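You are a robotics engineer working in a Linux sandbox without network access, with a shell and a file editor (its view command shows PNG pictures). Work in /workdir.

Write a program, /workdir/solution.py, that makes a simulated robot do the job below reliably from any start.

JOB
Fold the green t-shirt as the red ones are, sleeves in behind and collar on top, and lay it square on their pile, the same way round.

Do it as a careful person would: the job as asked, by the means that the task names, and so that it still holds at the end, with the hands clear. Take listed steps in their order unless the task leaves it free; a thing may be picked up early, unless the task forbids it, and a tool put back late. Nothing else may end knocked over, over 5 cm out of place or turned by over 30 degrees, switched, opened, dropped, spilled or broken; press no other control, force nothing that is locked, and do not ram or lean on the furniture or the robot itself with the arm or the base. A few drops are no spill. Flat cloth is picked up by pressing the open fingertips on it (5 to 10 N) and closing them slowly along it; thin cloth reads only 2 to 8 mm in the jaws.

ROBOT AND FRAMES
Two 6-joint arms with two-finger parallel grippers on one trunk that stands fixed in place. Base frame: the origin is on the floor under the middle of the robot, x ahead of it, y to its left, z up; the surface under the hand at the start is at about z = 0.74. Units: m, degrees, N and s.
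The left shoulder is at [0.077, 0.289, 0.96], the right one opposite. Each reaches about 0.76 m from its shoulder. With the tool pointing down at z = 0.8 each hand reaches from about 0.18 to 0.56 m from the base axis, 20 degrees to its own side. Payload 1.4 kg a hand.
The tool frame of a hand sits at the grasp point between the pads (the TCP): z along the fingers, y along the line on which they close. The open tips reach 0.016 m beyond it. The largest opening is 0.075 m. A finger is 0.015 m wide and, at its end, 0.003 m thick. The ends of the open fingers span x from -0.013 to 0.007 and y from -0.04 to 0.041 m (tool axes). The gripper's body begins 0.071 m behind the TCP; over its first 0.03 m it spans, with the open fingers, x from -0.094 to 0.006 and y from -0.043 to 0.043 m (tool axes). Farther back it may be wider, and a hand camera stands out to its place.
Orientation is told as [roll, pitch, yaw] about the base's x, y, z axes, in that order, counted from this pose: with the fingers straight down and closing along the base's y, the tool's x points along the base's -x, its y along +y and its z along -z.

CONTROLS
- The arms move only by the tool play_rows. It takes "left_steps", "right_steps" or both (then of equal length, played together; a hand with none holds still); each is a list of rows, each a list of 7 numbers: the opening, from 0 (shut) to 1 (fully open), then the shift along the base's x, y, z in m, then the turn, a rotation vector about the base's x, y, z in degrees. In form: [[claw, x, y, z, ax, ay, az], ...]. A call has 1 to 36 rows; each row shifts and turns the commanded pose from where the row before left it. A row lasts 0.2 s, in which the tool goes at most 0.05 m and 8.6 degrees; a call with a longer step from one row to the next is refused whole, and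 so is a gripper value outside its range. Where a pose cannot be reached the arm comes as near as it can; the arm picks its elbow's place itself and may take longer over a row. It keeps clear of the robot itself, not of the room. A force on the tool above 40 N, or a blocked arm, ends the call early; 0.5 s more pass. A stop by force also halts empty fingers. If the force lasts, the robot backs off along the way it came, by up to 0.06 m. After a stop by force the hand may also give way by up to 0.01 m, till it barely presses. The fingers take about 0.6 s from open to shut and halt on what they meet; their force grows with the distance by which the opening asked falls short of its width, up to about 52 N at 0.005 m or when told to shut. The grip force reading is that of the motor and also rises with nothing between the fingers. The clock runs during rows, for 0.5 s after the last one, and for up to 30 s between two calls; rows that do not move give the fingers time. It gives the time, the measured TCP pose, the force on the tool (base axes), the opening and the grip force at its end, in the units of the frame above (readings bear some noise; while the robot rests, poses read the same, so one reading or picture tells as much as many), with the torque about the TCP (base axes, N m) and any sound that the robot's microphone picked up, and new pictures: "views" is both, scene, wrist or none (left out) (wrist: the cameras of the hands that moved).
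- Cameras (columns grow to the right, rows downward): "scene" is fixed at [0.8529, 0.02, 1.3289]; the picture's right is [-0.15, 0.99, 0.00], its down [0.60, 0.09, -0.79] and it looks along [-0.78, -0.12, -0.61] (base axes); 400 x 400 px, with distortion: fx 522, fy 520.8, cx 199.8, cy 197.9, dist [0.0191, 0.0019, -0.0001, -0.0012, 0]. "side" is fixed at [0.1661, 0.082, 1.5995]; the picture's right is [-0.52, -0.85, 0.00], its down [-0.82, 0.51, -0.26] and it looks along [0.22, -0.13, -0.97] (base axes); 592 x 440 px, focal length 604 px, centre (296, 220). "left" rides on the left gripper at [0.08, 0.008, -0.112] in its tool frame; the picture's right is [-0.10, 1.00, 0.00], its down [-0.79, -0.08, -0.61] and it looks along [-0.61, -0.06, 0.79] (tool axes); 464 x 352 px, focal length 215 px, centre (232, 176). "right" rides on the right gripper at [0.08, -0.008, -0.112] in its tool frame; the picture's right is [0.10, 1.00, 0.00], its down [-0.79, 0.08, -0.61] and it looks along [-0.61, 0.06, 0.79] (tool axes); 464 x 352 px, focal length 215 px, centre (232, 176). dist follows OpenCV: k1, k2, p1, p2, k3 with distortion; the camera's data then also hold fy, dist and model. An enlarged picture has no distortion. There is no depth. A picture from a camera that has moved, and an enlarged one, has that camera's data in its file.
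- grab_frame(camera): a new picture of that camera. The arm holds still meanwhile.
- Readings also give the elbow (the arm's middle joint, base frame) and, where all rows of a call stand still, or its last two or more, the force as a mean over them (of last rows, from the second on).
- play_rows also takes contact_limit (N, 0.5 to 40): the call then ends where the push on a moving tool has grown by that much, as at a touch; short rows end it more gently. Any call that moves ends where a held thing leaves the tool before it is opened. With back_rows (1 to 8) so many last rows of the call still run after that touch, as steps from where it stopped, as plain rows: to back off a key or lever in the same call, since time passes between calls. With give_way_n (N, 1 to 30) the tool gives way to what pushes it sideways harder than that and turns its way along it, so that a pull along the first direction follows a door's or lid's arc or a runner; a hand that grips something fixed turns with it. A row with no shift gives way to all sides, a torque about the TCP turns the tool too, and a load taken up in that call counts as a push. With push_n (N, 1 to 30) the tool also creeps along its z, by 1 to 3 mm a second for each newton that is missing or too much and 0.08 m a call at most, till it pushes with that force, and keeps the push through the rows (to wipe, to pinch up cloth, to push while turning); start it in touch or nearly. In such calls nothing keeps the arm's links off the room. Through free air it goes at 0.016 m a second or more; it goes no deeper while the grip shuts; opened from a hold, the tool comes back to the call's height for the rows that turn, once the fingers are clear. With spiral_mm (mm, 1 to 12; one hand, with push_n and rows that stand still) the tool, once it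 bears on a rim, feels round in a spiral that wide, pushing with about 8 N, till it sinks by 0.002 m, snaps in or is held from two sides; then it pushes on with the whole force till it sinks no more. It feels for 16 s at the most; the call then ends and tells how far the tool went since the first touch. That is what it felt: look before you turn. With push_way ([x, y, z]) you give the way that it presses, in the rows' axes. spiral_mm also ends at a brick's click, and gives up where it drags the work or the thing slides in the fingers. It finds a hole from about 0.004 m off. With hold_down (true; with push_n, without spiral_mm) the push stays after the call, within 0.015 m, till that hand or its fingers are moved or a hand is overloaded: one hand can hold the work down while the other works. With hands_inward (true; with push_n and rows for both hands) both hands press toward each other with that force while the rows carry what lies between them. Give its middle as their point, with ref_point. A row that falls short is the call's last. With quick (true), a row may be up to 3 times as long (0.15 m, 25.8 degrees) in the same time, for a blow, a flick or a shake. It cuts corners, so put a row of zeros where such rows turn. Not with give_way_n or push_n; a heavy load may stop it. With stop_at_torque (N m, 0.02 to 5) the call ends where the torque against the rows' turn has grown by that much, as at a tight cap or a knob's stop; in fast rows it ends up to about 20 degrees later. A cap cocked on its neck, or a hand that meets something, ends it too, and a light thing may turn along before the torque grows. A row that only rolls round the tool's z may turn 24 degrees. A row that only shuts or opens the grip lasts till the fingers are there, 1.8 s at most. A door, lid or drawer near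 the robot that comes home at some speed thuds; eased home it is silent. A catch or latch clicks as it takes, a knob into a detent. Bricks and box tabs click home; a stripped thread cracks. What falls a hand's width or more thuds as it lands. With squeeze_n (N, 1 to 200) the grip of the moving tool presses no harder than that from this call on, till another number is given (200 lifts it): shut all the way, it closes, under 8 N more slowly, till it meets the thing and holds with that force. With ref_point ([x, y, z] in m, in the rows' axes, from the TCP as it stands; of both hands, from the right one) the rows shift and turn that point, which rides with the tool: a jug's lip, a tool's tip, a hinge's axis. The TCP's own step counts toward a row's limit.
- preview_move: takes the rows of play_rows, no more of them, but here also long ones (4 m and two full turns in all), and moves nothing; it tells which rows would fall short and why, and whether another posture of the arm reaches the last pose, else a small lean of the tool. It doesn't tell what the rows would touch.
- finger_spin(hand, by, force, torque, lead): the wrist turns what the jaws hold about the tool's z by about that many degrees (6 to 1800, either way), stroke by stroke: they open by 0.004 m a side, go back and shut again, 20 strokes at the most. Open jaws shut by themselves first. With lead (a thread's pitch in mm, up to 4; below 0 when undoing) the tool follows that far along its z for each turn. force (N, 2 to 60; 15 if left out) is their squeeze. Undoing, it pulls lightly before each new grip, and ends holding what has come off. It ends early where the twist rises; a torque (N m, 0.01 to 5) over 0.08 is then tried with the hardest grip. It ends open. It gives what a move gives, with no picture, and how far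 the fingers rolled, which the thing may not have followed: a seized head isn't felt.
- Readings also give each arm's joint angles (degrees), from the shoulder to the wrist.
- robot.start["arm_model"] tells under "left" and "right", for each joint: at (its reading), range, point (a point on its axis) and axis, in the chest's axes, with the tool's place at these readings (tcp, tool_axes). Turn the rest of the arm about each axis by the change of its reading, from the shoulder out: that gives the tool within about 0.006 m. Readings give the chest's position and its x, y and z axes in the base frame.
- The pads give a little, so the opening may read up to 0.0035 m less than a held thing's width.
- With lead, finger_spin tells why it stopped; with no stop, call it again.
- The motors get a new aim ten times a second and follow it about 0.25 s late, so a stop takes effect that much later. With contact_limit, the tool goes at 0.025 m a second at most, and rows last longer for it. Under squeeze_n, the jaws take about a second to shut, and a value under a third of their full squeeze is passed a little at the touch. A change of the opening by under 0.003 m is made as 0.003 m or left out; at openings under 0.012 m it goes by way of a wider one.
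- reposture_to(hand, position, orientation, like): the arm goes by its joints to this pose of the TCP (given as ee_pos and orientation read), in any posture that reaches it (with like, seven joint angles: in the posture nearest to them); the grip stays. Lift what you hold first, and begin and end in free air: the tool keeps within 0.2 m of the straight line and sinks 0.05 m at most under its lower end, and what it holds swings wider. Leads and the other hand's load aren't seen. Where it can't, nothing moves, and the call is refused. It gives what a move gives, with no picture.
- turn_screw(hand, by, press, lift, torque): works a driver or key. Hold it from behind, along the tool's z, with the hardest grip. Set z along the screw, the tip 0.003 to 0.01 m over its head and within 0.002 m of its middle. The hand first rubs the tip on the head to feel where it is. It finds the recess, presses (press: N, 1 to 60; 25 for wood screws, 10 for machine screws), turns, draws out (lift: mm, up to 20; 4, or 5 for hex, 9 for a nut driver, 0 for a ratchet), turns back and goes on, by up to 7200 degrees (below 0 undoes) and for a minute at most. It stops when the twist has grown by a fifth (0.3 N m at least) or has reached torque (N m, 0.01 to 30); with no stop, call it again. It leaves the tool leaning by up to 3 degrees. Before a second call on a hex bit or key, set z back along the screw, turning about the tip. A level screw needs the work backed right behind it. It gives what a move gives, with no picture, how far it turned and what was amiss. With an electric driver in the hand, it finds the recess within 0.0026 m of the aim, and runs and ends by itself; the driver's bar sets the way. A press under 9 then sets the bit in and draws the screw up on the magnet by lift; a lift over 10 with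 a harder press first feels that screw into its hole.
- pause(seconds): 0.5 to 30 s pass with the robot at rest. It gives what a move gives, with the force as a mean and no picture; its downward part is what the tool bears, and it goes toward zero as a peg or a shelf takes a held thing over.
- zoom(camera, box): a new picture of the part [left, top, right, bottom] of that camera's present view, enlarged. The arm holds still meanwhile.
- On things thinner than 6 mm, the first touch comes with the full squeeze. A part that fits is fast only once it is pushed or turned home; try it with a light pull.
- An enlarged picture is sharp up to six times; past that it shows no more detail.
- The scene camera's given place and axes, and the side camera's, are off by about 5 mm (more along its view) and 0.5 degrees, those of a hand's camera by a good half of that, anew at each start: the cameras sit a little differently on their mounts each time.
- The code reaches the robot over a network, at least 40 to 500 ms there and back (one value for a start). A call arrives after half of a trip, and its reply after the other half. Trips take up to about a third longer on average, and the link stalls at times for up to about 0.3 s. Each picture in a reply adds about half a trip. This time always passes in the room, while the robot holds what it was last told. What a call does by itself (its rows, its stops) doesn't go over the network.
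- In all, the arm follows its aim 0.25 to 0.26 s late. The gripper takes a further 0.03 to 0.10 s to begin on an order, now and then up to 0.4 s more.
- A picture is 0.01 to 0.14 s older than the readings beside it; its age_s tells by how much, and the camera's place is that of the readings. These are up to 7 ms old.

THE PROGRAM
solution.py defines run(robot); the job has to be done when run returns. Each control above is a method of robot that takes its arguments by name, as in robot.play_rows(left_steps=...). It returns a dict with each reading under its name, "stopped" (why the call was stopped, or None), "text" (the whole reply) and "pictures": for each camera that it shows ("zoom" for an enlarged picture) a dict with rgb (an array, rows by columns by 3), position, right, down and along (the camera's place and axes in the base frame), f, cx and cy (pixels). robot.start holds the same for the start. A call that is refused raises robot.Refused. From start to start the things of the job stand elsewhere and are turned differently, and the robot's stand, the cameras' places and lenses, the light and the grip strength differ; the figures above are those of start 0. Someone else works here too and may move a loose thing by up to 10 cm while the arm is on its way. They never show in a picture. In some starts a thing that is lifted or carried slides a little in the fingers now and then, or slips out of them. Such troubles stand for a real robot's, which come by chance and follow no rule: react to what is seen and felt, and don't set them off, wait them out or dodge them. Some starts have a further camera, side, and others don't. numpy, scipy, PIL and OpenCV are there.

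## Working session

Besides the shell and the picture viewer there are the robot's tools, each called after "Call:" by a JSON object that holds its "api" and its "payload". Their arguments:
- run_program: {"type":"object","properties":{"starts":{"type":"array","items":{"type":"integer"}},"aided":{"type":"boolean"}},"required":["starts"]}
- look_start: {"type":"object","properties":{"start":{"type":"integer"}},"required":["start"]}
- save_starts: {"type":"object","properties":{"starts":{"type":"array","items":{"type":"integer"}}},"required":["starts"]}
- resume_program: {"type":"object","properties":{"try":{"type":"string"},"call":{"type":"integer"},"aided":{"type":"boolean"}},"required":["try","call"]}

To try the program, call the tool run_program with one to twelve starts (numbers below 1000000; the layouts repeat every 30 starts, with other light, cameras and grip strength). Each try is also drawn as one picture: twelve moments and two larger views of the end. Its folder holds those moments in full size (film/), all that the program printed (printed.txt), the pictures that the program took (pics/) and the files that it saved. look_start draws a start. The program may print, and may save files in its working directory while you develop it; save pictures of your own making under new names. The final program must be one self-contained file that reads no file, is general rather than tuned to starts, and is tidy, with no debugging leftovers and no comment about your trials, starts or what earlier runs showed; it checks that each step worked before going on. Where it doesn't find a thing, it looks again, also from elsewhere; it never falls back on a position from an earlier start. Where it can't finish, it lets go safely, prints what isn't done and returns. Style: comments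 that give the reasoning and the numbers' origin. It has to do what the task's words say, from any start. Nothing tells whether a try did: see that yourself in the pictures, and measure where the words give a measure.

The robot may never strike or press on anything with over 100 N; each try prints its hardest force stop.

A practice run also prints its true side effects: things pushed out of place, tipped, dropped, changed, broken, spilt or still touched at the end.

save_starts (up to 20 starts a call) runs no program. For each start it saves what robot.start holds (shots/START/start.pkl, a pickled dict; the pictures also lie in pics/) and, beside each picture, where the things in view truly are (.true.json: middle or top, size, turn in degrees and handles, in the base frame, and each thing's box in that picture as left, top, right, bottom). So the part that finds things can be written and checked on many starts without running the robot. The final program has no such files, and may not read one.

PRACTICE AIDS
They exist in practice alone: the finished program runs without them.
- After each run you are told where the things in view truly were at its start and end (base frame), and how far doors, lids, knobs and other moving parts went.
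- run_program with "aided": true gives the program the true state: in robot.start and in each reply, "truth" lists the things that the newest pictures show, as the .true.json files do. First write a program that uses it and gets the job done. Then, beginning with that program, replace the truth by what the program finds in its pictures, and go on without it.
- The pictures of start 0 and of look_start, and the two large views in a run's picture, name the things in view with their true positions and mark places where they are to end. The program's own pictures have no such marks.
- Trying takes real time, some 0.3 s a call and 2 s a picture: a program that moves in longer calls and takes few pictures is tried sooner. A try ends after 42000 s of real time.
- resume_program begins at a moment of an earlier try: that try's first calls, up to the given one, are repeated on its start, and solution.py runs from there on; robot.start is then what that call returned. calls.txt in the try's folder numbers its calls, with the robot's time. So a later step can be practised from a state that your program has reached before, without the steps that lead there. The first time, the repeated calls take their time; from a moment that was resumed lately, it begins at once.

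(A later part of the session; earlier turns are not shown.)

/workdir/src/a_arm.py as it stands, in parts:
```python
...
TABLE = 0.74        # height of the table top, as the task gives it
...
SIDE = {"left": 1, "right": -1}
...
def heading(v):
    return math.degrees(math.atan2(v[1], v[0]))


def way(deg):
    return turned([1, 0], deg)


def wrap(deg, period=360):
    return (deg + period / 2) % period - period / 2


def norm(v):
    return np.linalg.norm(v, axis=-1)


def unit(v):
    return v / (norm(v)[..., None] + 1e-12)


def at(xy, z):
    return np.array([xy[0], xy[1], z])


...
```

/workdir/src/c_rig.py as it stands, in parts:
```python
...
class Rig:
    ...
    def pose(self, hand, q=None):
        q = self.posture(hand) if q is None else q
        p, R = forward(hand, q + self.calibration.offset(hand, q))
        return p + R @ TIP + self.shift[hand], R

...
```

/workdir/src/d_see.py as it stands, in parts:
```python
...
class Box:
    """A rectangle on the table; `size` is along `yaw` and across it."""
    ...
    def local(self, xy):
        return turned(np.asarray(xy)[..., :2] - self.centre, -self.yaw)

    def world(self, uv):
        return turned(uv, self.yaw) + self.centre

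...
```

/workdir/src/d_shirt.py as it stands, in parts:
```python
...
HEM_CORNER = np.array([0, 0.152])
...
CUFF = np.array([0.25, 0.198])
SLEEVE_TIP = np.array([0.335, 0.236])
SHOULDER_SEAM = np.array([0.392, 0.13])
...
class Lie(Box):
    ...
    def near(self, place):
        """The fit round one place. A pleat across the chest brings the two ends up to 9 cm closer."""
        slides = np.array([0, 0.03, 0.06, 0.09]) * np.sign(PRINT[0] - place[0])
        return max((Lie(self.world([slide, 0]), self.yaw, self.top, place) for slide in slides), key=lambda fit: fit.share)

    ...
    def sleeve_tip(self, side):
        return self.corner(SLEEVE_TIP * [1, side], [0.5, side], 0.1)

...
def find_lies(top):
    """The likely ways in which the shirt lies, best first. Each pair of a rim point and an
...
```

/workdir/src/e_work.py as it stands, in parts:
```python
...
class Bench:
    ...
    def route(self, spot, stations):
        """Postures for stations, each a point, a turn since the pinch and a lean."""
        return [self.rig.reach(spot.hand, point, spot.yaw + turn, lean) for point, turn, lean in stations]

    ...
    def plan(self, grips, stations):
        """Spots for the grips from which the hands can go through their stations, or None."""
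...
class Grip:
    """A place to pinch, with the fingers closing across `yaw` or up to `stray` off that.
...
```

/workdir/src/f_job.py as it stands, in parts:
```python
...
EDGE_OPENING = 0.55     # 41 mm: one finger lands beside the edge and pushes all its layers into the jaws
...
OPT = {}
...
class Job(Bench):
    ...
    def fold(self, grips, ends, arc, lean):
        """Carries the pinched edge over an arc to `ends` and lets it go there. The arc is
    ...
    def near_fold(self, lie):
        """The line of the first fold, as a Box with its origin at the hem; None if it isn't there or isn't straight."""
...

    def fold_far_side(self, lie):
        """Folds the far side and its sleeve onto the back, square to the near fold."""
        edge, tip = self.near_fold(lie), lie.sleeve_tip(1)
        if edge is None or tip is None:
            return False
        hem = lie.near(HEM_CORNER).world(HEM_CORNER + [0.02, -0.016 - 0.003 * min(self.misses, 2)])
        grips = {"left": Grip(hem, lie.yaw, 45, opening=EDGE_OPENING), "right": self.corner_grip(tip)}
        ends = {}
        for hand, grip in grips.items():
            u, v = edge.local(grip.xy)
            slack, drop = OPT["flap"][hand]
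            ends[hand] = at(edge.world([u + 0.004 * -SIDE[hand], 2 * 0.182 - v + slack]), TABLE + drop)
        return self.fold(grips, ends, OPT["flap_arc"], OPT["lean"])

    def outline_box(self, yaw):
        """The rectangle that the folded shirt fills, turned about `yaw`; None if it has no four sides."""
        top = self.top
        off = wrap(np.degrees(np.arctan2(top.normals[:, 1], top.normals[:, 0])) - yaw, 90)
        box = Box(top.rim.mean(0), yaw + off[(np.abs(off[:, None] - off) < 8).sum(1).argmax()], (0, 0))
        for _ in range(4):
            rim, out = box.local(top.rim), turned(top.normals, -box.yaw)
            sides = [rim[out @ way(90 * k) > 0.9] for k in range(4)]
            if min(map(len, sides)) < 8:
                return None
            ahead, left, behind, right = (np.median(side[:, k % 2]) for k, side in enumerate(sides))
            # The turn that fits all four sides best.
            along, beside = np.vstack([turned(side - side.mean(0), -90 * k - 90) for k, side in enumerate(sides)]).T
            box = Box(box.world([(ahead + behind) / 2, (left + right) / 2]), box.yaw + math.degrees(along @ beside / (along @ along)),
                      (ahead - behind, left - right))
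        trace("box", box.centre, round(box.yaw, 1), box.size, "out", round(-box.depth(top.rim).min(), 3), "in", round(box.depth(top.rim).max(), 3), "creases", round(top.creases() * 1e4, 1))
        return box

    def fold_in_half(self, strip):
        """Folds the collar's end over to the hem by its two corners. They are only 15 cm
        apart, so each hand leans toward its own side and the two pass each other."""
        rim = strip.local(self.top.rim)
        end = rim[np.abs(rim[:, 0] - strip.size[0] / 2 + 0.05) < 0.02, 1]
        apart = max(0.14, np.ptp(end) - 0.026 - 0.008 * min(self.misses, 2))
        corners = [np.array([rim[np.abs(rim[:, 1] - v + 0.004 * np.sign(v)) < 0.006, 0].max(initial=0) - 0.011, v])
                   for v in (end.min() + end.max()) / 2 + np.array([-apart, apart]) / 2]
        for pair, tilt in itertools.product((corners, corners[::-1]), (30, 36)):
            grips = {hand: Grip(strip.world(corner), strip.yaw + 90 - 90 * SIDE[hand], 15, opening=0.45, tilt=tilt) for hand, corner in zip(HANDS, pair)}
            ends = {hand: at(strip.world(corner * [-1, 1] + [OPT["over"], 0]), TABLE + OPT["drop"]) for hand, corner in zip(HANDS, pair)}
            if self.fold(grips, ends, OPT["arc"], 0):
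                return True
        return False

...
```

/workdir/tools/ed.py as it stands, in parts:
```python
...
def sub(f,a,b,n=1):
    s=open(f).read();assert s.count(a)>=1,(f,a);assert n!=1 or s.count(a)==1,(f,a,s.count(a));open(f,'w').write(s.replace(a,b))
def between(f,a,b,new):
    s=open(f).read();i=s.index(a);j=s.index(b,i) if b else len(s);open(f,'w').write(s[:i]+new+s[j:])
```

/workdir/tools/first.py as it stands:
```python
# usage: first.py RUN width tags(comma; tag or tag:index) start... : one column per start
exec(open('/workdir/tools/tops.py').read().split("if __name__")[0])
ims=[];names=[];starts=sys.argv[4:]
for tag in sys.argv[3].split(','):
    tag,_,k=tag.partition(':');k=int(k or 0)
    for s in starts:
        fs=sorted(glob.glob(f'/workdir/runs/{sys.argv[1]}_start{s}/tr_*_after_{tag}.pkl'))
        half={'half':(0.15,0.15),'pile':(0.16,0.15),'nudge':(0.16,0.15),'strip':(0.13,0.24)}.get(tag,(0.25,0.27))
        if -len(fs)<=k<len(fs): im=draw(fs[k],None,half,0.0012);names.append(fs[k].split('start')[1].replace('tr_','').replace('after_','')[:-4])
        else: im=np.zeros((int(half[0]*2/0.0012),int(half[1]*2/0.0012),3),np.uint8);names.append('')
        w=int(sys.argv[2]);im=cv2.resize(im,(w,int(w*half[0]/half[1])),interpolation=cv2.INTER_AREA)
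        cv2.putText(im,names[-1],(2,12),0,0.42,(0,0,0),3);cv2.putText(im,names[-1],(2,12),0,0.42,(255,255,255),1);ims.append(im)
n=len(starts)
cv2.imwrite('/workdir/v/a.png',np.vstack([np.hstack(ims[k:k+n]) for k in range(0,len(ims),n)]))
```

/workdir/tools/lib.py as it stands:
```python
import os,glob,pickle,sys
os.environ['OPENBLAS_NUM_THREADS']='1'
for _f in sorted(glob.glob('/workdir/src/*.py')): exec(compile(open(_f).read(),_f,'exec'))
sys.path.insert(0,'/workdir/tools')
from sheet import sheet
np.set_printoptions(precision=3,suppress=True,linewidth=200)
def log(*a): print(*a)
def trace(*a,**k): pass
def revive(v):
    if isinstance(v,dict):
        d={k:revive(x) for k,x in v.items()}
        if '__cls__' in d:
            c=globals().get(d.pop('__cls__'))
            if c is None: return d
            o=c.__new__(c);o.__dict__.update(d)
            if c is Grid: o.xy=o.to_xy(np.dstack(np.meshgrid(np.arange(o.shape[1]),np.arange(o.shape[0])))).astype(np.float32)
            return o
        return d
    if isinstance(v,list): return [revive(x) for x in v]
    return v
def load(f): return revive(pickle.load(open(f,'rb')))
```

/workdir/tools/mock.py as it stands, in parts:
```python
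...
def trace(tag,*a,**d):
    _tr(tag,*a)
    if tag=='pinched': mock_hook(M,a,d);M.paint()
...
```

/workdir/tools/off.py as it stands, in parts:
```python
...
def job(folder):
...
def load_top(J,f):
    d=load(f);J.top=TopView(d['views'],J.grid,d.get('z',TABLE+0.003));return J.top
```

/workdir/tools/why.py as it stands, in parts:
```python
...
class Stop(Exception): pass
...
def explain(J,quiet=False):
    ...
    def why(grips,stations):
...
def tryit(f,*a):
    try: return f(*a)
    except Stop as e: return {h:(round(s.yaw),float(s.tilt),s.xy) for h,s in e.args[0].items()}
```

```bash
cd /workdir; python3 - <<'E'
import pickle,glob
d=pickle.load(open('runs/020_start36/tr_156_after_nudge.pkl','rb'))
print(d['truth'])
import json
for f in glob.glob('shots/6/pics/*scene*.true.json')+glob.glob('shots/6/pics/*side*.true.json'):
    for t in (lambda j: j if isinstance(j,list) else j.get('things',j))(json.load(open(f))): print(t)
E
cat src/b_cal.py | head -120
```

```text
{'name': 'green t-shirt', 'centre': [0.335, -0.677, 0.792], 'corners': [[0.248, -0.582, 0.8], [0.254, -0.757, 0.8], [0.457, -0.759, 0.789], [0.455, -0.571, 0.791]], 'top_z': 0.814, 'own_corners': [[0.458, -0.636, 0.799], [0.451, -0.716, 0.799], [0.362, -0.672, 0.788], [0.324, -0.732, 0.796]], 'lies_open': 0.28, 'neck': [0.42, -0.696, 0.789]}
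{'name': 'green t-shirt', 'centre': [0.385, -0.218, 0.767], 'corners': [[0.266, -0.221, 0.742], [0.43, -0.346, 0.758], [0.486, -0.235, 0.746], [0.369, -0.079, 0.742]], 'top_z': 0.816, 'own_corners': [[0.382, -0.131, 0.742], [0.379, -0.173, 0.742], [0.432, -0.272, 0.741], [0.339, -0.152, 0.751]], 'lies_open': 0.24, 'neck': [0.386, -0.124, 0.743], 'box': [95, 296, 303, 403]}
{'name': 'folded red t-shirt', 'centre': [0.36, -0.681, 0.771], 'size': [0.189, 0.229, 0.021], 'yaw': -89.0, 'tilt': 0, 'foot_top_z': [0.761, 0.782]}
{'name': 'folded red t-shirt', 'centre': [0.37, -0.677, 0.75], 'size': [0.189, 0.229, 0.021], 'yaw': -91.0, 'tilt': 0, 'foot_top_z': [0.738, 0.762]}
{'name': 'green t-shirt', 'centre': [0.385, -0.218, 0.767], 'corners': [[0.266, -0.221, 0.742], [0.43, -0.346, 0.758], [0.486, -0.235, 0.746], [0.369, -0.079, 0.742]], 'top_z': 0.816, 'own_corners': [[0.382, -0.131, 0.742], [0.379, -0.173, 0.742], [0.432, -0.272, 0.741], [0.339, -0.152, 0.751]], 'lies_open': 0.24, 'neck': [0.386, -0.124, 0.743], 'box': [235, 132, 401, 275]}
{'name': 'folded red t-shirt', 'centre': [0.36, -0.681, 0.771], 'size': [0.189, 0.229, 0.021], 'yaw': -89.0, 'tilt': 0, 'foot_top_z': [0.761, 0.782]}
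{'name': 'folded red t-shirt', 'centre': [0.37, -0.677, 0.75], 'size': [0.189, 0.229, 0.021], 'yaw': -91.0, 'tilt': 0, 'foot_top_z': [0.738, 0.762], 'box': [585, 187, 592, 322]}


# ---------------------------------------------------------------- pictures

class Grid:
    """A raster on the table, seen from above with the robot at the bottom."""

    def __init__(self, centre, half, step):
        self.corner, self.step = np.asarray(centre, float)[:2] + half, step
        rows, cols = np.round(2 * np.broadcast_to(half, 2) / step).astype(int)
        self.shape = (rows, cols)
        self.xy = self.to_xy(np.dstack(np.meshgrid(np.arange(cols), np.arange(rows)))).astype(np.float32)

    def to_xy(self, px):
        return self.corner - np.asarray(px, float)[..., ::-1] * self.step

    def to_px(self, xy):
        return ((self.corner - np.asarray(xy, float)[..., :2]) / self.step)[..., ::-1]

    def look_up(self, image, xy):
        px = np.round(self.to_px(xy)).astype(int)
        return image[px[..., 1].clip(0, self.shape[0] - 1), px[..., 0].clip(0, self.shape[1] - 1)]

    def fill(self, polygon):
        mask = np.zeros(self.shape, np.uint8)
        return cv2.fillPoly(mask, [np.round(self.to_px(polygon) * 8).astype(np.int32)], 1, shift=3)


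class View:
    """One picture with its camera. R and C (axes and place) are set by Calibration.place."""

    # Outline of the half open gripper in its own camera's picture, with some 8 px to spare.
    GRIPPER = np.array([[196, 140], [268, 140], [325, 225], [372, 255], [385, 352], [80, 352], [92, 255], [140, 225]])

    def __init__(self, camera, picture, q=None):
        self.camera, self.q, self.rgb = camera, q, picture["rgb"]
        self.K = np.array([[picture["f"], 0, picture["cx"] - 0.5],
                           [0, picture.get("fy", picture["f"]), picture["cy"] - 0.5], [0, 0, 1]])
        if "dist" in picture:
            self.rgb = cv2.undistort(self.rgb, self.K, np.array(picture["dist"], float))
        self.R = self.read_R = np.array([picture["right"], picture["down"], picture["along"]]).T
        self.C = self.read_C = np.array(picture["position"])
        self.free = np.full(self.rgb.shape[:2], 255, np.uint8)
        if q is not None:
            cv2.fillPoly(self.free, [self.GRIPPER], 0)

    def hide(self, centres, radii):
        """Leaves out the parts of the picture that balls cover."""
        u, v = np.meshgrid(*(np.arange(2, side, 4) for side in self.free.shape[::-1]))
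        rays = unit(np.dstack([u, v, np.ones_like(u)]) @ np.linalg.inv(self.K).T @ self.R.T)
        along = (rays @ (centres - self.C).T).clip(0)
        covered = (norm(centres - self.C)**2 - along**2 < (radii + 0.015)**2).any(2)
        self.free[cv2.resize(covered.astype(np.uint8), self.free.shape[::-1]) > 0] = 0

    def warp(self, image, grid, z=TABLE):
        """The image laid onto the level plane at height z."""
        x, y = grid.corner - self.C[:2]
        A = np.array([[0, -grid.step, x], [-grid.step, 0, y], [0, 0, z - self.C[2]]])
        return cv2.warpPerspective(image, self.K @ self.R.T @ A, grid.shape[::-1],
                                   flags=cv2.INTER_LINEAR | cv2.WARP_INVERSE_MAP)

    def slant(self, grid):
        """Tangent of the angle between each cell's line of sight and the vertical."""
        return np.hypot(grid.xy[..., 0] - self.C[0], grid.xy[..., 1] - self.C[1]) / (self.C[2] - TABLE)

    def sees(self, grid, slant, z=TABLE):
        ahead = (grid.xy - self.C[:2]) @ self.R[:2, 2] + (z - self.C[2]) * self.R[2, 2] > 0
        return ahead & (self.warp(self.free, grid, z) > 250) & (self.slant(grid) < slant)

    def rays(self, xy):
        """Directions to points on the table, in the camera's axes."""
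        return unit((np.c_[xy, np.full(len(xy), TABLE)] - self.C) @ self.R)

    def project(self, points):
        h = (np.asarray(points) - self.C) @ self.R @ self.K.T
        return h[..., :2] / h[..., 2:]


def chroma(rgb):
    """Log green/red and green/blue, which shade leaves alone, and log brightness."""
    r, g, b = np.moveaxis(np.log(cv2.GaussianBlur(rgb, (0, 0), 0.7).astype(np.float32) + 3), -1, 0)
    return g - r, g - b, g


# ---------------------------------------------------------------- calibration

class Calibration:
    """Where the hands and cameras truly are, from how the pictures fit together.

    The joints read some degrees off, which is a few centimetres at the table.
    The unknowns x are found by Gauss-Newton steps so that lines of sight to
    the same feature meet and the wood's grain lies on the table's plane.
    """

    # Expected spread of the unknowns (degrees, m), after the task's figures.
    # Each arm: six joint offsets, its camera's turn and shift, its own shift.
    ARM = [0.8, 1, 1, 2.5, 1.5, 3] + [0.35] * 3 + [0.002] * 3 + [0.006] * 3
    FIXED = [0.5] * 3 + [0.005] * 3
    SPREAD = np.array(ARM * 2 + FIXED * 2 + [0.4] * 4)
    FIRST = {"left": 0, "right": 15, "scene": 30, "side": 36}
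    SAG = 0.5                                   # degrees a joint gives at full stretch, to begin with
    HOME = np.array([30, 35, 85, 60, 90, 30])   # a posture in the middle of the work

    def __init__(self):
        self.x = np.zeros(len(self.SPREAD))

    def offset(self, hand, q):
        """What has to be added to the joints' readings."""
        first = self.FIRST[hand]
        return self.x[first:first + 6] + np.r_[0, self.SAG + self.x[42:], 0] * lever(hand, q)

    def shift(self, hand):
        """The arm's shift as a whole. The TCP reads nearly right in mid-work whatever
        the joints' offsets are, so the shift is expected to make up for them there."""
        first = self.FIRST[hand]
        drift = forward(hand, self.HOME + self.x[first:first + 6])[0] - forward(hand, self.HOME)[0]
        return self.x[first + 12:first + 15] - drift

    def place(self, view):
        first = self.FIRST[view.camera] + (0 if view.q is None else 6)
```

```bash
cd /workdir; cat > /tmp/t30.py <<'E'
import pickle,glob,re,numpy as np
np.set_printoptions(precision=3,suppress=True,linewidth=200)
for f in sorted(glob.glob('runs/020_start*/tr_*_after_pile.pkl')+glob.glob('runs/020_start*/tr_*_after_nudge.pkl')):
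    d=pickle.load(open(f,'rb'));t=d['truth'];c=np.array(t['corners']);o=np.array(t['own_corners']);ol=d['outline']
    c=c[np.argsort(c[:,0])];fold=c[:2,0].mean();far=c[2:,0].mean()
    mid=ol[np.abs(ol[:,1]-c[:,1].mean())<0.06];v0=np.median(mid[mid[:,0]<c[:,0].mean(),0]);v1=np.median(mid[mid[:,0]>c[:,0].mean(),0])
    cy=np.sort(c[:,1]);side=ol[np.abs(ol[:,0]-c[:,0].mean())<0.07];w0=np.median(side[side[:,1]<cy.mean(),1]);w1=np.median(side[side[:,1]>cy.mean(),1])
    print(f.split('start')[1].replace('tr_','').replace('after_','')[:-4].ljust(14),'corner len %.3f wid %.3f | hem-fold %.3f neck-fold %.3f neck z %.3f top %.3f| vis len %.3f wid %.3f  fold vis-true %.3f far %.3f'%(far-fold,cy[2:].mean()-cy[:2].mean(),o[:2,0].mean()-fold,t['neck'][0]-fold,t['neck'][2],t['top_z'],v1-v0,w1-w0,v0-fold,v1-o[:2,0].mean()))
E
python3 /tmp/t30.py; cat tools/off.py
```

```text
36/149_pile    corner len 0.204 wid 0.177 | hem-fold 0.205 neck-fold 0.177 neck z 0.788 top 0.815| vis len 0.216 wid 0.189  fold vis-true -0.006 far 0.005
36/156_nudge   corner len 0.205 wid 0.181 | hem-fold 0.204 neck-fold 0.169 neck z 0.789 top 0.814| vis len 0.216 wid 0.192  fold vis-true -0.009 far 0.003
37/153_pile    corner len 0.191 wid 0.175 | hem-fold 0.189 neck-fold 0.187 neck z 0.795 top 0.822| vis len 0.201 wid 0.180  fold vis-true -0.012 far 0.000
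37/262_pile    corner len 0.199 wid 0.177 | hem-fold 0.201 neck-fold 0.177 neck z 0.792 top 0.815| vis len 0.212 wid 0.194  fold vis-true -0.013 far -0.003
37/271_nudge   corner len 0.201 wid 0.183 | hem-fold 0.201 neck-fold 0.170 neck z 0.797 top 0.815| vis len 0.210 wid 0.204  fold vis-true -0.013 far -0.004
37/280_nudge   corner len 0.200 wid 0.183 | hem-fold 0.200 neck-fold 0.167 neck z 0.797 top 0.815| vis len 0.210 wid 0.204  fold vis-true -0.012 far -0.002
41/152_pile    corner len 0.185 wid 0.184 | hem-fold 0.196 neck-fold 0.184 neck z 0.799 top 0.813| vis len 0.208 wid 0.192  fold vis-true -0.018 far -0.005
41/160_pile    corner len 0.183 wid 0.185 | hem-fold 0.194 neck-fold 0.184 neck z 0.799 top 0.812| vis len 0.205 wid 0.189  fold vis-true -0.016 far -0.004
44/154_pile    corner len 0.208 wid 0.173 | hem-fold 0.211 neck-fold 0.173 neck z 0.794 top 0.815| vis len 0.211 wid 0.201  fold vis-true -0.007 far -0.007
44/161_nudge   corner len 0.207 wid 0.177 | hem-fold 0.208 neck-fold 0.165 neck z 0.797 top 0.815| vis len 0.216 wid 0.207  fold vis-true -0.011 far -0.002
48/189_pile    corner len 0.200 wid 0.159 | hem-fold 0.193 neck-fold 0.180 neck z 0.798 top 0.818| vis len 0.201 wid 0.186  fold vis-true -0.008 far 0.001
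48/198_nudge   corner len 0.202 wid 0.166 | hem-fold 0.193 neck-fold 0.176 neck z 0.795 top 0.819| vis len 0.210 wid 0.195  fold vis-true -0.010 far 0.007
48/207_nudge   corner len 0.202 wid 0.165 | hem-fold 0.192 neck-fold 0.172 neck z 0.792 top 0.815| vis len 0.210 wid 0.195  fold vis-true -0.011 far 0.007
49/156_pile    corner len 0.196 wid 0.177 | hem-fold 0.202 neck-fold 0.198 neck z 0.785 top 0.812| vis len 0.201 wid 0.198  fold vis-true -0.006 far -0.007
49/165_nudge   corner len 0.201 wid 0.174 | hem-fold 0.202 neck-fold 0.196 neck z 0.788 top 0.814| vis len 0.204 wid 0.201  fold vis-true -0.009 far -0.007
49/171_nudge   corner len 0.199 wid 0.175 | hem-fold 0.201 neck-fold 0.197 neck z 0.789 top 0.812| vis len 0.201 wid 0.204  fold vis-true -0.008 far -0.007
49/257_pile    corner len 0.192 wid 0.157 | hem-fold 0.169 neck-fold 0.151 neck z 0.805 top 0.822| vis len 0.204 wid 0.174  fold vis-true -0.020 far 0.015
49/266_nudge   corner len 0.193 wid 0.159 | hem-fold 0.170 neck-fold 0.160 neck z 0.810 top 0.829| vis len 0.195 wid 0.174  fold vis-true -0.019 far 0.006
49/273_nudge   corner len 0.199 wid 0.156 | hem-fold 0.178 neck-fold 0.155 neck z 0.819 top 0.826| vis len 0.204 wid 0.192  fold vis-true -0.018 far 0.008
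49/280_nudge   corner len 0.200 wid 0.156 | hem-fold 0.179 neck-fold 0.175 neck z 0.804 top 0.819| vis len 0.207 wid 0.195  fold vis-true -0.020 far 0.008
52/150_pile    corner len 0.202 wid 0.158 | hem-fold 0.201 neck-fold 0.189 neck z 0.800 top 0.817| vis len 0.207 wid 0.177  fold vis-true -0.008 far -0.001
53/152_pile    corner len 0.199 wid 0.174 | hem-fold 0.192 neck-fold 0.190 neck z 0.795 top 0.816| vis len 0.201 wid 0.192  fold vis-true -0.012 far -0.002
56/154_pile    corner len 0.189 wid 0.175 | hem-fold 0.194 neck-fold 0.190 neck z 0.792 top 0.815| vis len 0.201 wid 0.183  fold vis-true -0.010 far -0.003
56/163_nudge   corner len 0.188 wid 0.183 | hem-fold 0.193 neck-fold 0.185 neck z 0.793 top 0.817| vis len 0.201 wid 0.192  fold vis-true -0.007 far 0.001
58/150_pile    corner len 0.201 wid 0.192 | hem-fold 0.195 neck-fold 0.169 neck z 0.793 top 0.814| vis len 0.210 wid 0.192  fold vis-true -0.010 far 0.006
58/159_nudge   corner len 0.205 wid 0.189 | hem-fold 0.200 neck-fold 0.169 neck z 0.793 top 0.813| vis len 0.213 wid 0.204  fold vis-true -0.008 far 0.006
59/162_pile    corner len 0.184 wid 0.184 | hem-fold 0.184 neck-fold 0.197 neck z 0.790 top 0.818| vis len 0.198 wid 0.186  fold vis-true -0.008 far 0.006
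59/169_nudge   corner len 0.187 wid 0.181 | hem-fold 0.186 neck-fold 0.199 neck z 0.790 top 0.817| vis len 0.201 wid 0.189  fold vis-true -0.007 far 0.007
59/175_nudge   corner len 0.186 wid 0.183 | hem-fold 0.185 neck-fold 0.201 neck z 0.790 top 0.816| vis len 0.204 wid 0.186  fold vis-true -0.009 far 0.010
# offline Job from a run folder (no robot): job(folder), job.load_top(trace)
exec(open('/workdir/tools/tops.py').read().split("if __name__")[0])
class Still:
    def __init__(s):
        s.start={'pictures':{h:{'position':np.zeros(3)} for h in HANDS}}
        for h in HANDS: s.start[h+'_joint angles']=np.insert(PARKED,2,0);s.start[h+'_gripper_width']=0
def job(folder):
    d=load(glob.glob(folder+'/tr_*_room.pkl')[0])
    J=Job.__new__(Job);J.rig=rig=Rig(Still());rig.calibration.x=d['x'];rig.shift={h:rig.calibration.shift(h) for h in HANDS}
    J.table,J.pile=d['table'],d['pile']
    for k in range(4):
        normal = way(J.table.yaw + 90 * k);point = J.table.centre - normal * J.table.size[k % 2] / 2
        if min((SHOULDER[hand][:2] - point) @ normal for hand in HANDS) > 0.2: rig.walls.append((point, normal))
    J.grid=Grid((0.45, 0), (0.42, 0.75), 0.003);J.room_views=d['views'];J.lay_out()
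    return J
def load_top(J,f):
    d=load(f);J.top=TopView(d['views'],J.grid,d.get('z',TABLE+0.003));return J.top
```

```bash
cd /workdir; cat > /tmp/t31.py <<'E'
import pickle,glob,re,sys,numpy as np,math
np.set_printoptions(precision=3,suppress=True,linewidth=200)
def rot(p,a): c,s=math.cos(a),math.sin(a);return np.asarray(p)[...,:2]@np.array([[c,-s],[s,c]])
for d0 in sorted(glob.glob(f'runs/{sys.argv[1]}_start*')):
    out=d0.split('start')[1].ljust(3)
    for f in sorted(glob.glob(d0+'/tr_*_after_half.pkl')+glob.glob(d0+'/tr_*_after_pile.pkl')+glob.glob(d0+'/tr_*_after_nudge.pkl'))[:3]:
        t=pickle.load(open(f,'rb'))['truth'];a=math.pi/2 if 'half' in f else 0
        c=rot(t['corners'],a);o=rot(t['own_corners'],a);n=rot(t['neck'],a)
        c=c[np.argsort(c[:,0])];f2=c[:2][np.argsort(c[:2,1])];e2=c[2:][np.argsort(c[2:,1])]
        fy=math.atan2(-(f2[1,0]-f2[0,0]),f2[1,1]-f2[0,1]);fm=f2.mean(0)
        L=lambda p:rot(p-fm,fy)
        out+=' | %s foldyaw %5.1f hem %s neck %s slv %s'%(f.split('_')[-1][:4],math.degrees(fy),(L(o[:2].mean(0))*100).round(1),(L(n)*100).round(1),(L(o[2:])[:,1]*100).round(0))
    print(out.replace('[ ','[').replace('  ',' '))
E
python3 /tmp/t31.py 020; for s in 36 37 41 44 48 49 52 53 56 58 59; do echo $s $(grep -m1 "# lies" runs/020_start$s/log.txt | cut -c10-70) strip $(grep -m1 "# box" runs/020_start$s/log.txt | cut -c9-50) ; done
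```

```text
32 
36 | half foldyaw -11.1 hem [19.4 -0. ] neck [11.2 -0.4] slv [-0. -5.] | pile foldyaw  6.2 hem [20.5 -0.8] neck [17.6 -2.2] slv [-0. -6.] | nudg foldyaw  2.0 hem [20.3 -1.3] neck [16.8 -3.2] slv [-1. -6.]
37 | half foldyaw -1.5 hem [18.2 0.7] neck [18.4 -0. ] slv [-3. -4.] | pile foldyaw  3.9 hem [18.9 0.4] neck [18.7 -1.3] slv [-4. -6.] | half foldyaw -0.6 hem [19.9 -0.2] neck [12.7 -0. ] slv [-4. -5.]
41 | half foldyaw  1.6 hem [18.8 -0.6] neck [9.5 -0.5] slv [2. -4.] | pile foldyaw 10.1 hem [19.8 -0.2] neck [18.2 -3. ] slv [1. -5.] | pile foldyaw  9.3 hem [19.6 -0.1] neck [18.2 -3. ] slv [1. -5.]
44 | half foldyaw -10.7 hem [20.1 -1. ] neck [14.6 -0.1] slv [-11. -4.] | pile foldyaw  1.9 hem [21.1 -0.1] neck [17.2 -1.9] slv [-9. -5.] | nudg foldyaw  2.3 hem [20.8 -0.7] neck [16.3 -3.3] slv [-9. -5.]
48 | half foldyaw  0.9 hem [18.1 -1.5] neck [11.4 -0.8] slv [-9. -5.] | pile foldyaw  3.8 hem [19.3 -0.6] neck [17.9 -2.9] slv [-9. -7.] | nudg foldyaw  1.4 hem [19.2 -0.5] neck [17.5 -3.7] slv [-9. -7.]
49 | half foldyaw  0.6 hem [19.7 -1.4] neck [17.5 -0.7] slv [-11. -5.] | pile foldyaw  0.6 hem [20.2 -0.4] neck [19.8 -0.3] slv [-11. -5.] | nudg foldyaw  1.3 hem [20.2 -1.6] neck [19.6 -1.6] slv [-12. -6.]
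52 | half foldyaw  2.8 hem [19.1 -2.1] neck [12. -1.9] slv [-8. -6.] | pile foldyaw  7.9 hem [19.9 -2.4] neck [18.5 -3.7] slv [-9. -7.]
53 | half foldyaw  0.6 hem [19. -0.5] neck [10.8 -0.6] slv [-6. -5.] | pile foldyaw  4.8 hem [19.2 -0.6] neck [18.8 -2.1] slv [-7. -6.]
56 | half foldyaw -2.5 hem [19.1 0.6] neck [14.8 -0.3] slv [-8. -5.] | pile foldyaw  7.7 hem [19.5 -0.7] neck [18.8 -2.2] slv [-9. -6.] | nudg foldyaw  2.7 hem [19.3 -1.4] neck [18.4 -3.1] slv [-9. -7.]
58 | half foldyaw -10.0 hem [18.4 1.4] neck [17.2 0.9] slv [-11. -3.] | pile foldyaw -0.8 hem [19.5 3. ] neck [17. -0.3] slv [-12. -3.] | nudg foldyaw -3.5 hem [19.8 3.7] neck [17. -1.] slv [-11. -3.]
59 | half foldyaw  1.5 hem [17.9 -1.7] neck [8.1 -1.6] slv [3. -5.] | pile foldyaw  6.0 hem [18.3 -1.9] neck [19.4 -3. ] slv [2. -6.] | nudg foldyaw  4.7 hem [18.5 -2.2] neck [19.7 -3.2] slv [2. -7.]
36 [0.01 0.01] 5.9 [0.216 0.188] askew 0.021 out 0.004 fill 1.0 strip [ 0.356 -0.041] -89.0 [0.418 0.178] out 0
37 [-0.012 0.015] 5.0 [0.206 0.18 ] askew 0.024 out 0.003 fill strip [ 0.35 -0.002] -88.9 [0.428 0.17 ] out 0
41 [-0.005 0.011] 6.8 [0.209 0.19 ] askew 0.024 out 0.009 fill strip [ 0.353 -0.004] -89.2 [0.422 0.174] out 0
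44 [0.016 0.006] 1.1 [0.214 0.2 ] askew 0.018 out 0.009 fill 0 strip [ 0.35 -0.027] -89.4 [0.419 0.172] out 0
48 [0.019 0.004] 2.5 [0.208 0.186] askew 0.024 out 0.007 fill 0 strip [0.348 0. ] -87.8 [0.423 0.173] out 0.0
49 [0.02 0.021] -0.2 [0.208 0.198] askew 0.021 out 0.006 fill strip [ 0.351 -0.007] -87.1 [0.417 0.179] out 0
52 [0. 0.005] 4.8 [0.208 0.172] askew 0.014 out 0.003 fill 1 strip [ 0.348 -0.001] -88.5 [0.419 0.169] out 0
53 [-0.003 0.012] 4.5 [0.203 0.191] askew 0.021 out 0.002 fill strip [ 0.35 -0.079] -87.3 [0.415 0.175] out 0
56 [0.022 0.012] 4.3 [0.205 0.181] askew 0.029 out 0.003 fill 0 strip [ 0.357 -0.003] -89.0 [0.416 0.173] out 0
58 [0.008 0.009] 2.1 [0.213 0.198] askew 0.013 out 0.013 fill 0 strip [ 0.355 -0.037] -87.6 [0.419 0.173] out 0
59 [0.002 0.007] 1.2 [0.204 0.185] askew 0.009 out 0.003 fill 0 strip [0.352 0.027] -88.8 [0.417 0.173] out 0.0
```

```bash
cd /workdir; python3 tools/first.py 020 375 over,strip 36 44 49 58; cp v/a.png v/b.png; python3 tools/sheet.py v/c.png 4 375 runs/020_start49/s_12[3-6]_fold* runs/020_start49/s_13[6-9]_fold* ; python3 - <<'E'
import cv2,numpy as np
a=cv2.imread('/workdir/v/b.png');b=cv2.imread('/workdir/v/c.png') if cv2.imread('/workdir/v/c.png') is not None else None
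print(a.shape,None if b is None else b.shape)
E
cat tools/sheet.py
```

```text
(550, 1500, 3) (750, 1500, 3)
import sys,cv2,numpy as np
def sheet(files,out,cols,w,labels=None):
    ims=[]
    for i,f in enumerate(files):
        im=cv2.imread(f) if isinstance(f,str) else f
        h=int(round(im.shape[0]*w/im.shape[1]))
        im=cv2.resize(im,(w,h),interpolation=cv2.INTER_AREA if w<im.shape[1] else cv2.INTER_CUBIC)
        if labels is not None:
            cv2.putText(im,str(labels[i]),(3,14),0,0.45,(0,0,0),3);cv2.putText(im,str(labels[i]),(3,14),0,0.45,(255,255,255),1)
        ims.append(im)
    H=max(i.shape[0] for i in ims)
    rows=(len(ims)+cols-1)//cols
    S=np.zeros((rows*H,cols*w,3),np.uint8)
    for i,im in enumerate(ims):
        S[(i//cols)*H:(i//cols)*H+im.shape[0],(i%cols)*w:(i%cols+1)*w]=im
    cv2.imwrite(out,S)
if __name__=='__main__':
    out,cols,w=sys.argv[1],int(sys.argv[2]),int(sys.argv[3])
    fs=sys.argv[4:]
    sheet(fs,out,cols,w,[ '/'.join(f.split('/')[-3::2]) if len(f.split('/'))>2 else f for f in fs])
```

View /workdir/v/b.png

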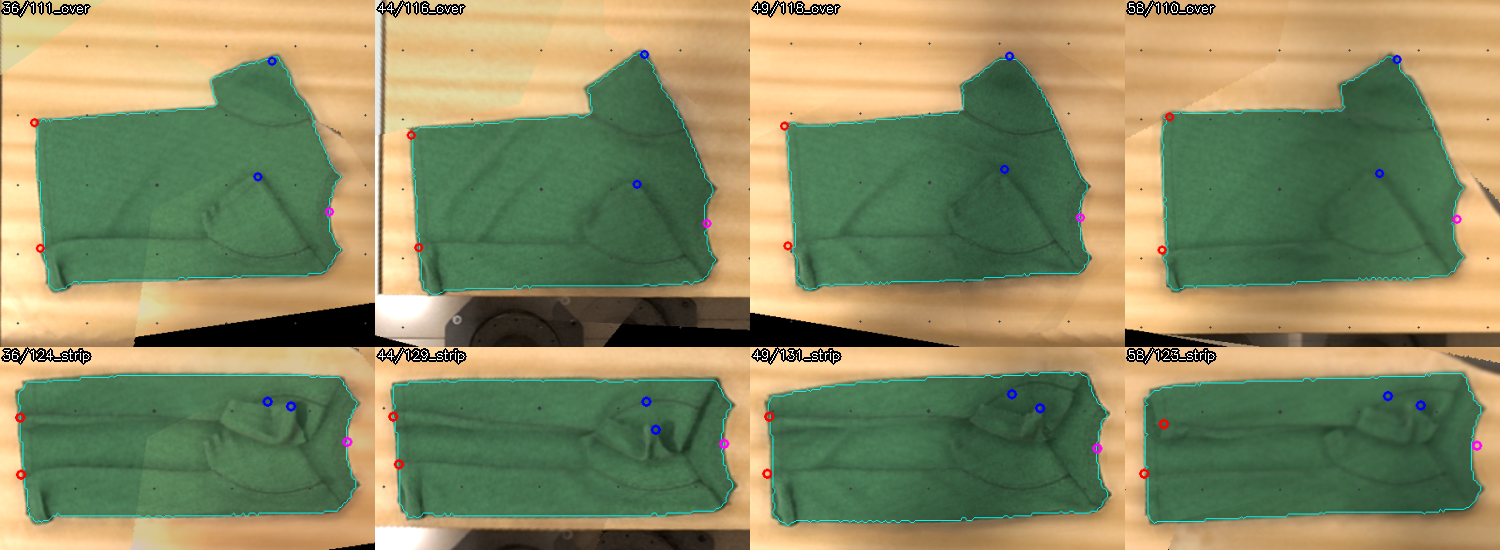

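View /workdir/v/c.png

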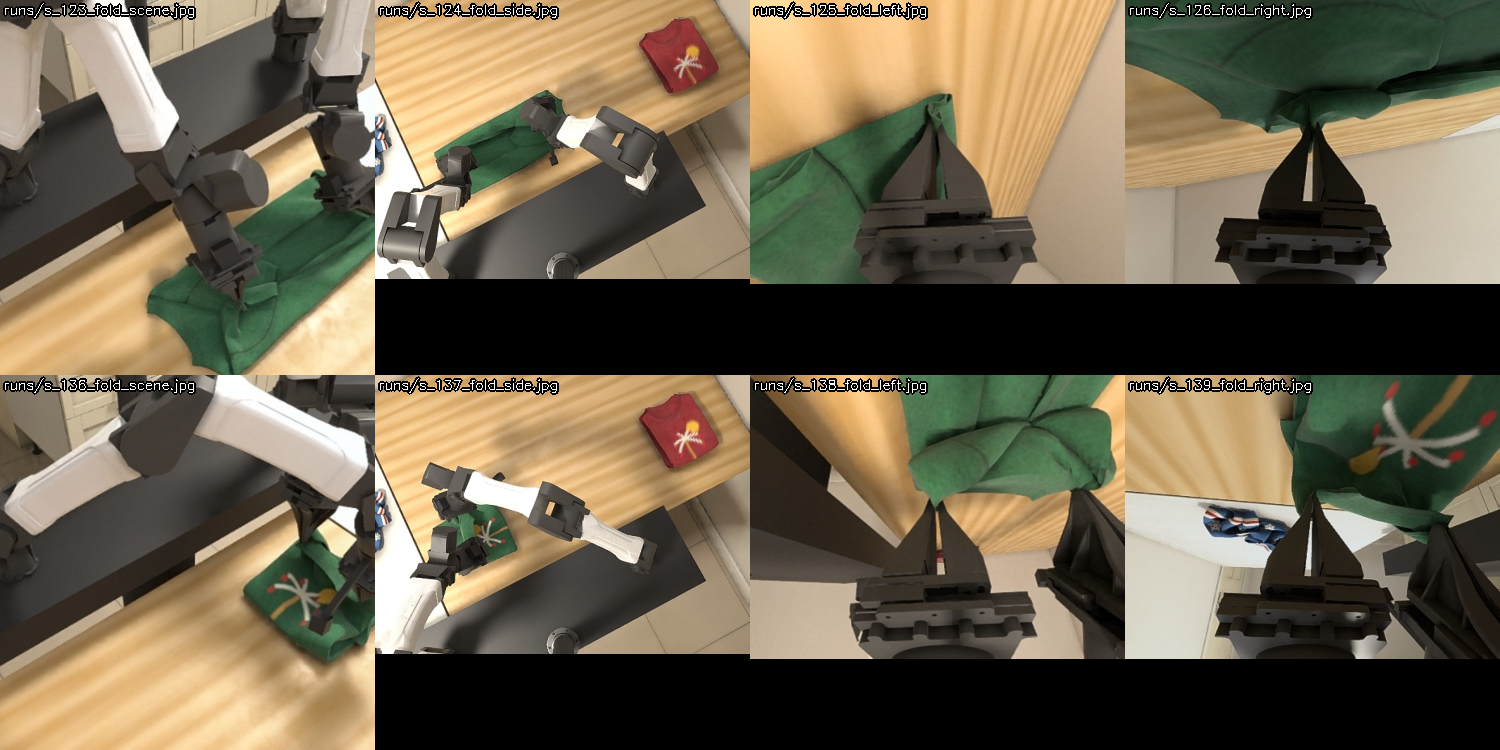

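```bash
cd /workdir
cp /tmp/t31.py tools/shear.py; cp /tmp/t30.py tools/lens.py
python3 - <<'E'
exec(open('/workdir/tools/ed.py').read())
between(F,'    def fold(self, grips, ends, arc, lean):','        spots = self.plan(grips, arcs(grips))','''    def fold(self, grips, ends, arc, leans, turns):
        """Carries the pinched edge over an arc to `ends` and lets it go there. The arc is given as pairs of the
        way gone and the height, both as shares of the whole way. Meanwhile the hands turn, and their tips swing back."""
        chords = {hand: ends[hand][:2] - grip.xy for hand, grip in grips.items()}
        travel = unit(sum(chords.values()))

        def arcs(starts):
            return {hand: [(at(starts[hand].xy + chord * gone, TABLE + (ends[hand][2] - TABLE) * min(1, 0.4 + 2 * gone) + norm(chord) * high),
                            turns.get(hand, 0) * min(1, gone * 1.2),
                            grips[hand].tilt * way(grips[hand].yaw) - travel * leans.get(hand, 0) * max(0, gone * 1.5 - 0.5))
                           for gone, high in arc]
                    for hand, chord in chords.items()}
''')
print(open(F).read().count('spots = self.plan(grips, arcs(grips))'))
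E
cat tools/ed.py; grep -n "spots = self.plan(grips, arcs" -B3 -A2 src/f_job.py
```

```text
1
import re
A,C,D,S,W,F=['/workdir/src/'+n+'.py' for n in ('a_arm','c_rig','d_see','d_shirt','e_work','f_job')]
def sub(f,a,b,n=1):
    s=open(f).read();assert s.count(a)>=1,(f,a);assert n!=1 or s.count(a)==1,(f,a,s.count(a));open(f,'w').write(s.replace(a,b))
def between(f,a,b,new):
    s=open(f).read();i=s.index(a);j=s.index(b,i) if b else len(s);open(f,'w').write(s[:i]+new+s[j:])
259-                            grips[hand].tilt * way(grips[hand].yaw) - travel * leans.get(hand, 0) * max(0, gone * 1.5 - 0.5))
260-                           for gone, high in arc]
261-                    for hand, chord in chords.items()}
262:        spots = self.plan(grips, arcs(grips))
263-        if not spots:
264-            trace("no plan", {h: g.xy for h, g in grips.items()})
```

```bash
cd /workdir; python3 - <<'E'
exec(open('/workdir/tools/ed.py').read())
between(F,'    def fold_far_side(self, lie):','    def outline_box','''    def fold_far_side(self, lie):
        """Folds the far side and its sleeve onto the back, square to the near fold. Each is held by an edge, and
        the hand turns as that edge has to: the sleeve would otherwise go on pointing away, and end doubled back."""
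        edge, tip = self.near_fold(lie), lie.sleeve_tip(1)
        if edge is None or tip is None:
            return False
        inset = 0.016 + 0.003 * min(self.misses, 2)
        hem = Grip(lie.near(HEM_CORNER).world(HEM_CORNER + [0.02, -inset]), lie.yaw, 45, opening=EDGE_OPENING)
        sleeve = Box(tip, lie.near(SLEEVE_TIP).yaw, (0, 0))
        for name in OPT["sleeve"]:
            along, inward = {"shoulder": (unit(SHOULDER_SEAM - SLEEVE_TIP), unit(CUFF - SLEEVE_TIP)),
                             "cuff": (unit(CUFF - SLEEVE_TIP), unit(SHOULDER_SEAM - SLEEVE_TIP))}[name]
            yaw = sleeve.yaw + heading(along)
            grips = {"left": hem, "right": Grip(sleeve.world(0.018 * along + (inset - 0.003) * inward), yaw, 15, opening=EDGE_OPENING, strict=0)}
            ends = {}
            for hand, grip in grips.items():
                u, v = edge.local(grip.xy)
                slack, drop = OPT["flap"][hand]
                ends[hand] = at(edge.world([u + 0.004 * -SIDE[hand], 2 * 0.182 - v + slack]), TABLE + drop)
            trace("sleeve", name, round(wrap(yaw, 180)), round(2 * wrap(edge.yaw - yaw, 180)))
            if self.fold(grips, ends, OPT["flap_arc"], {"left": 40, "right": OPT["lean"]}, {"right": 2 * wrap(edge.yaw - yaw, 180)}):
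                return True
        return False

''')
sub(F,'if self.fold(grips, ends, OPT["arc"], 0):','if self.fold(grips, ends, OPT["arc"], {}, {}):')
E
cat > /tmp/t32.py <<'E'
exec(open('/workdir/tools/why.py').read())
def arc_low(rise): return [(g,rise/2*h) for g,h in [(0.07,0.5),(0.2,0.85),(0.38,1),(0.58,0.8),(0.76,0.4),(0.9,0.1),(1,0)]]
for d in sorted(glob.glob('/workdir/runs/020_start*')):
    fs=sorted(glob.glob(d+'/tr_*_after_over.pkl'))
    if not fs: continue
    J=explain(job(d),True);load_top(J,fs[0]);lie=find_lies(J.top)[0];out=d[-2:]
    last={}
    pl=J.plan
    def plan(g,st):
        r=pl(g,st)
        if r:
            s=r['right'];q=J.route(s,st['right'])[-1];p,R=J.rig.pose('right',q);last['end']=(round(heading(-R[:,0])),q.round(),round(st['right'][-1][1]))
        return r
    J.plan=plan
    for name in ('shoulder','cuff'):
        last.clear()
        OPT.update(sleeve=[name],flap={'left':(0.005,0.015),'right':(0.015,0.025)},lean=0,flap_arc=arc_low(0.8))
        r=tryit(J.fold_far_side,lie);out+=f" | {name} {r['right'] if r else None} {last.get('end')}"
    print(out)
E
head -20 tools/tops.py; python3 /tmp/t32.py 2>&1 | cut -c1-250
```

```text
# usage: tops.py out cols width glob...  : top-view mosaics of trace files with outline and truth
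exec(open('/workdir/tools/lib.py').read())
def mosaic(views,g,z=TABLE+0.003):
    acc=np.zeros(g.shape+(3,),np.float32);W=np.zeros(g.shape,np.float32)
    for v in views:
        w=v.sees(g,2.2,z)/((0.2+v.slant(g)**2)*(v.C[2]-z))**4
        wood=colours(v)[...,2]>0
        gain=np.float32([215,170,115])/np.median(v.rgb[wood],axis=0) if wood.sum()>500 else 1
        acc+=v.warp(v.rgb,g,z)*gain*w[...,None];W+=w
    return (acc/(W[...,None]+1e-9)).clip(0,255).astype(np.uint8)[...,::-1].copy()
def draw(f,centre=None,half=(0.3,0.36),step=0.0018):
    d=load(f);views=d['views']
    o=d.get('outline')
    if centre is None: centre=(o.max(0)+o.min(0))/2 if o is not None and len(o) else (0.42,0)
    g=Grid(centre,half,step);im=mosaic(views,g,d.get('z',TABLE+0.003));P=lambda p:tuple(np.round(g.to_px(p)).astype(int).tolist())
    for x in np.arange(0,1,0.1):
        for y in np.arange(-1,1,0.1): cv2.circle(im,P([x,y]),2 if abs(y)<1e-6 and abs(x-.4)<1e-6 else 1,(60,60,60),-1)
    if o is not None and len(o): cv2.polylines(im,[np.round(g.to_px(o)).astype(np.int32)],True,(255,255,0),1)
    t=d.get('truth')
    if t:
36 | shoulder (28, 13.0, array([ 0.563, -0.166])) (128, array([ 28.,  27., 121.,  35.,  88., -97.]), 127) | cuff (-51, 16.0, array([ 0.566, -0.159])) (-95, array([ 15.,  26., 123.,  34.,  88., 113.]), -45)
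37 | shoulder (32, 17.0, array([ 0.578, -0.115])) (151, array([  39.,   24.,  126.,   31.,   90., -110.]), 119) | cuff (-47, 30.0, array([ 0.58 , -0.108])) (-71, array([ 27.,  26., 123.,  32.,  90.,  98.]), -53)
41 | shoulder (34, 20.0, array([ 0.578, -0.109])) (150, array([  37.,   28.,  119.,   35.,   88., -114.]), 116) | cuff (-45, 37.0, array([ 0.579, -0.102])) (-72, array([ 25.,  30., 116.,  37.,  88.,  96.]), -56)
44 | shoulder (31, 16.0, array([ 0.574, -0.143])) (134, array([ 36.,  25., 125.,  33.,  90., -99.]), 121) | cuff (-48, 26.0, array([ 0.576, -0.136])) (-75, array([ 22.,  25., 124.,  33.,  90.,  96.]), -51)
48 | shoulder (35, 16.0, array([ 0.568, -0.111])) (153, array([  37.,   26.,  123.,   32.,   90., -114.]), 118) | cuff (-45, 25.0, array([ 0.569, -0.104])) (-72, array([ 25.,  28., 120.,  33.,  90.,  99.]), -53)
49 | shoulder (31, 13.0, array([ 0.557, -0.118])) (135, array([ 36.,  29., 118.,  33.,  89., -98.]), 124) | cuff (-48, 18.0, array([ 0.559, -0.111])) (-74, array([ 24.,  29., 118.,  33.,  89.,  98.]), -48)
52 | shoulder (34, 19.0, array([ 0.569, -0.101])) (138, array([  39.,   31.,  115.,   36.,   90., -100.]), 119) | cuff (-45, 36.0, array([ 0.57 , -0.094])) (-71, array([ 27.,  31., 114.,  36.,  90.,  97.]), -53)
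53 | shoulder (31, 12.0, array([ 0.569, -0.188])) (125, array([  26.,   22.,  128.,   31.,   88., -100.]), 122) | cuff (-63, 18.0, array([ 0.571, -0.181])) (-84, array([ 12.,  23., 128.,  31.,  88.,  94.]), -50)
56 | shoulder (30, 13.0, array([ 0.57 , -0.126])) (155, array([  34.,   26.,  124.,   30.,   90., -115.]), 125) | cuff (-50, 19.0, array([ 0.572, -0.119])) (-75, array([ 23.,  28., 119.,  32.,  90., 103.]), -46)
58 | shoulder (28, 8.0, array([ 0.566, -0.16 ])) (128, array([ 32.,  24., 126.,  27.,  92., -95.]), 129) | cuff (-66, 0.0, array([ 0.569, -0.153])) (-80, array([ 19.,  23., 126.,  27.,  92., 100.]), -43)
59 | shoulder (33, 18.0, array([ 0.563, -0.076])) (153, array([  40.,   32.,  113.,   36.,   88., -112.]), 119) | cuff (-46, 39.0, array([ 0.564, -0.069])) (-69, array([ 29.,  33., 110.,  38.,  88.,  98.]), -52)
```

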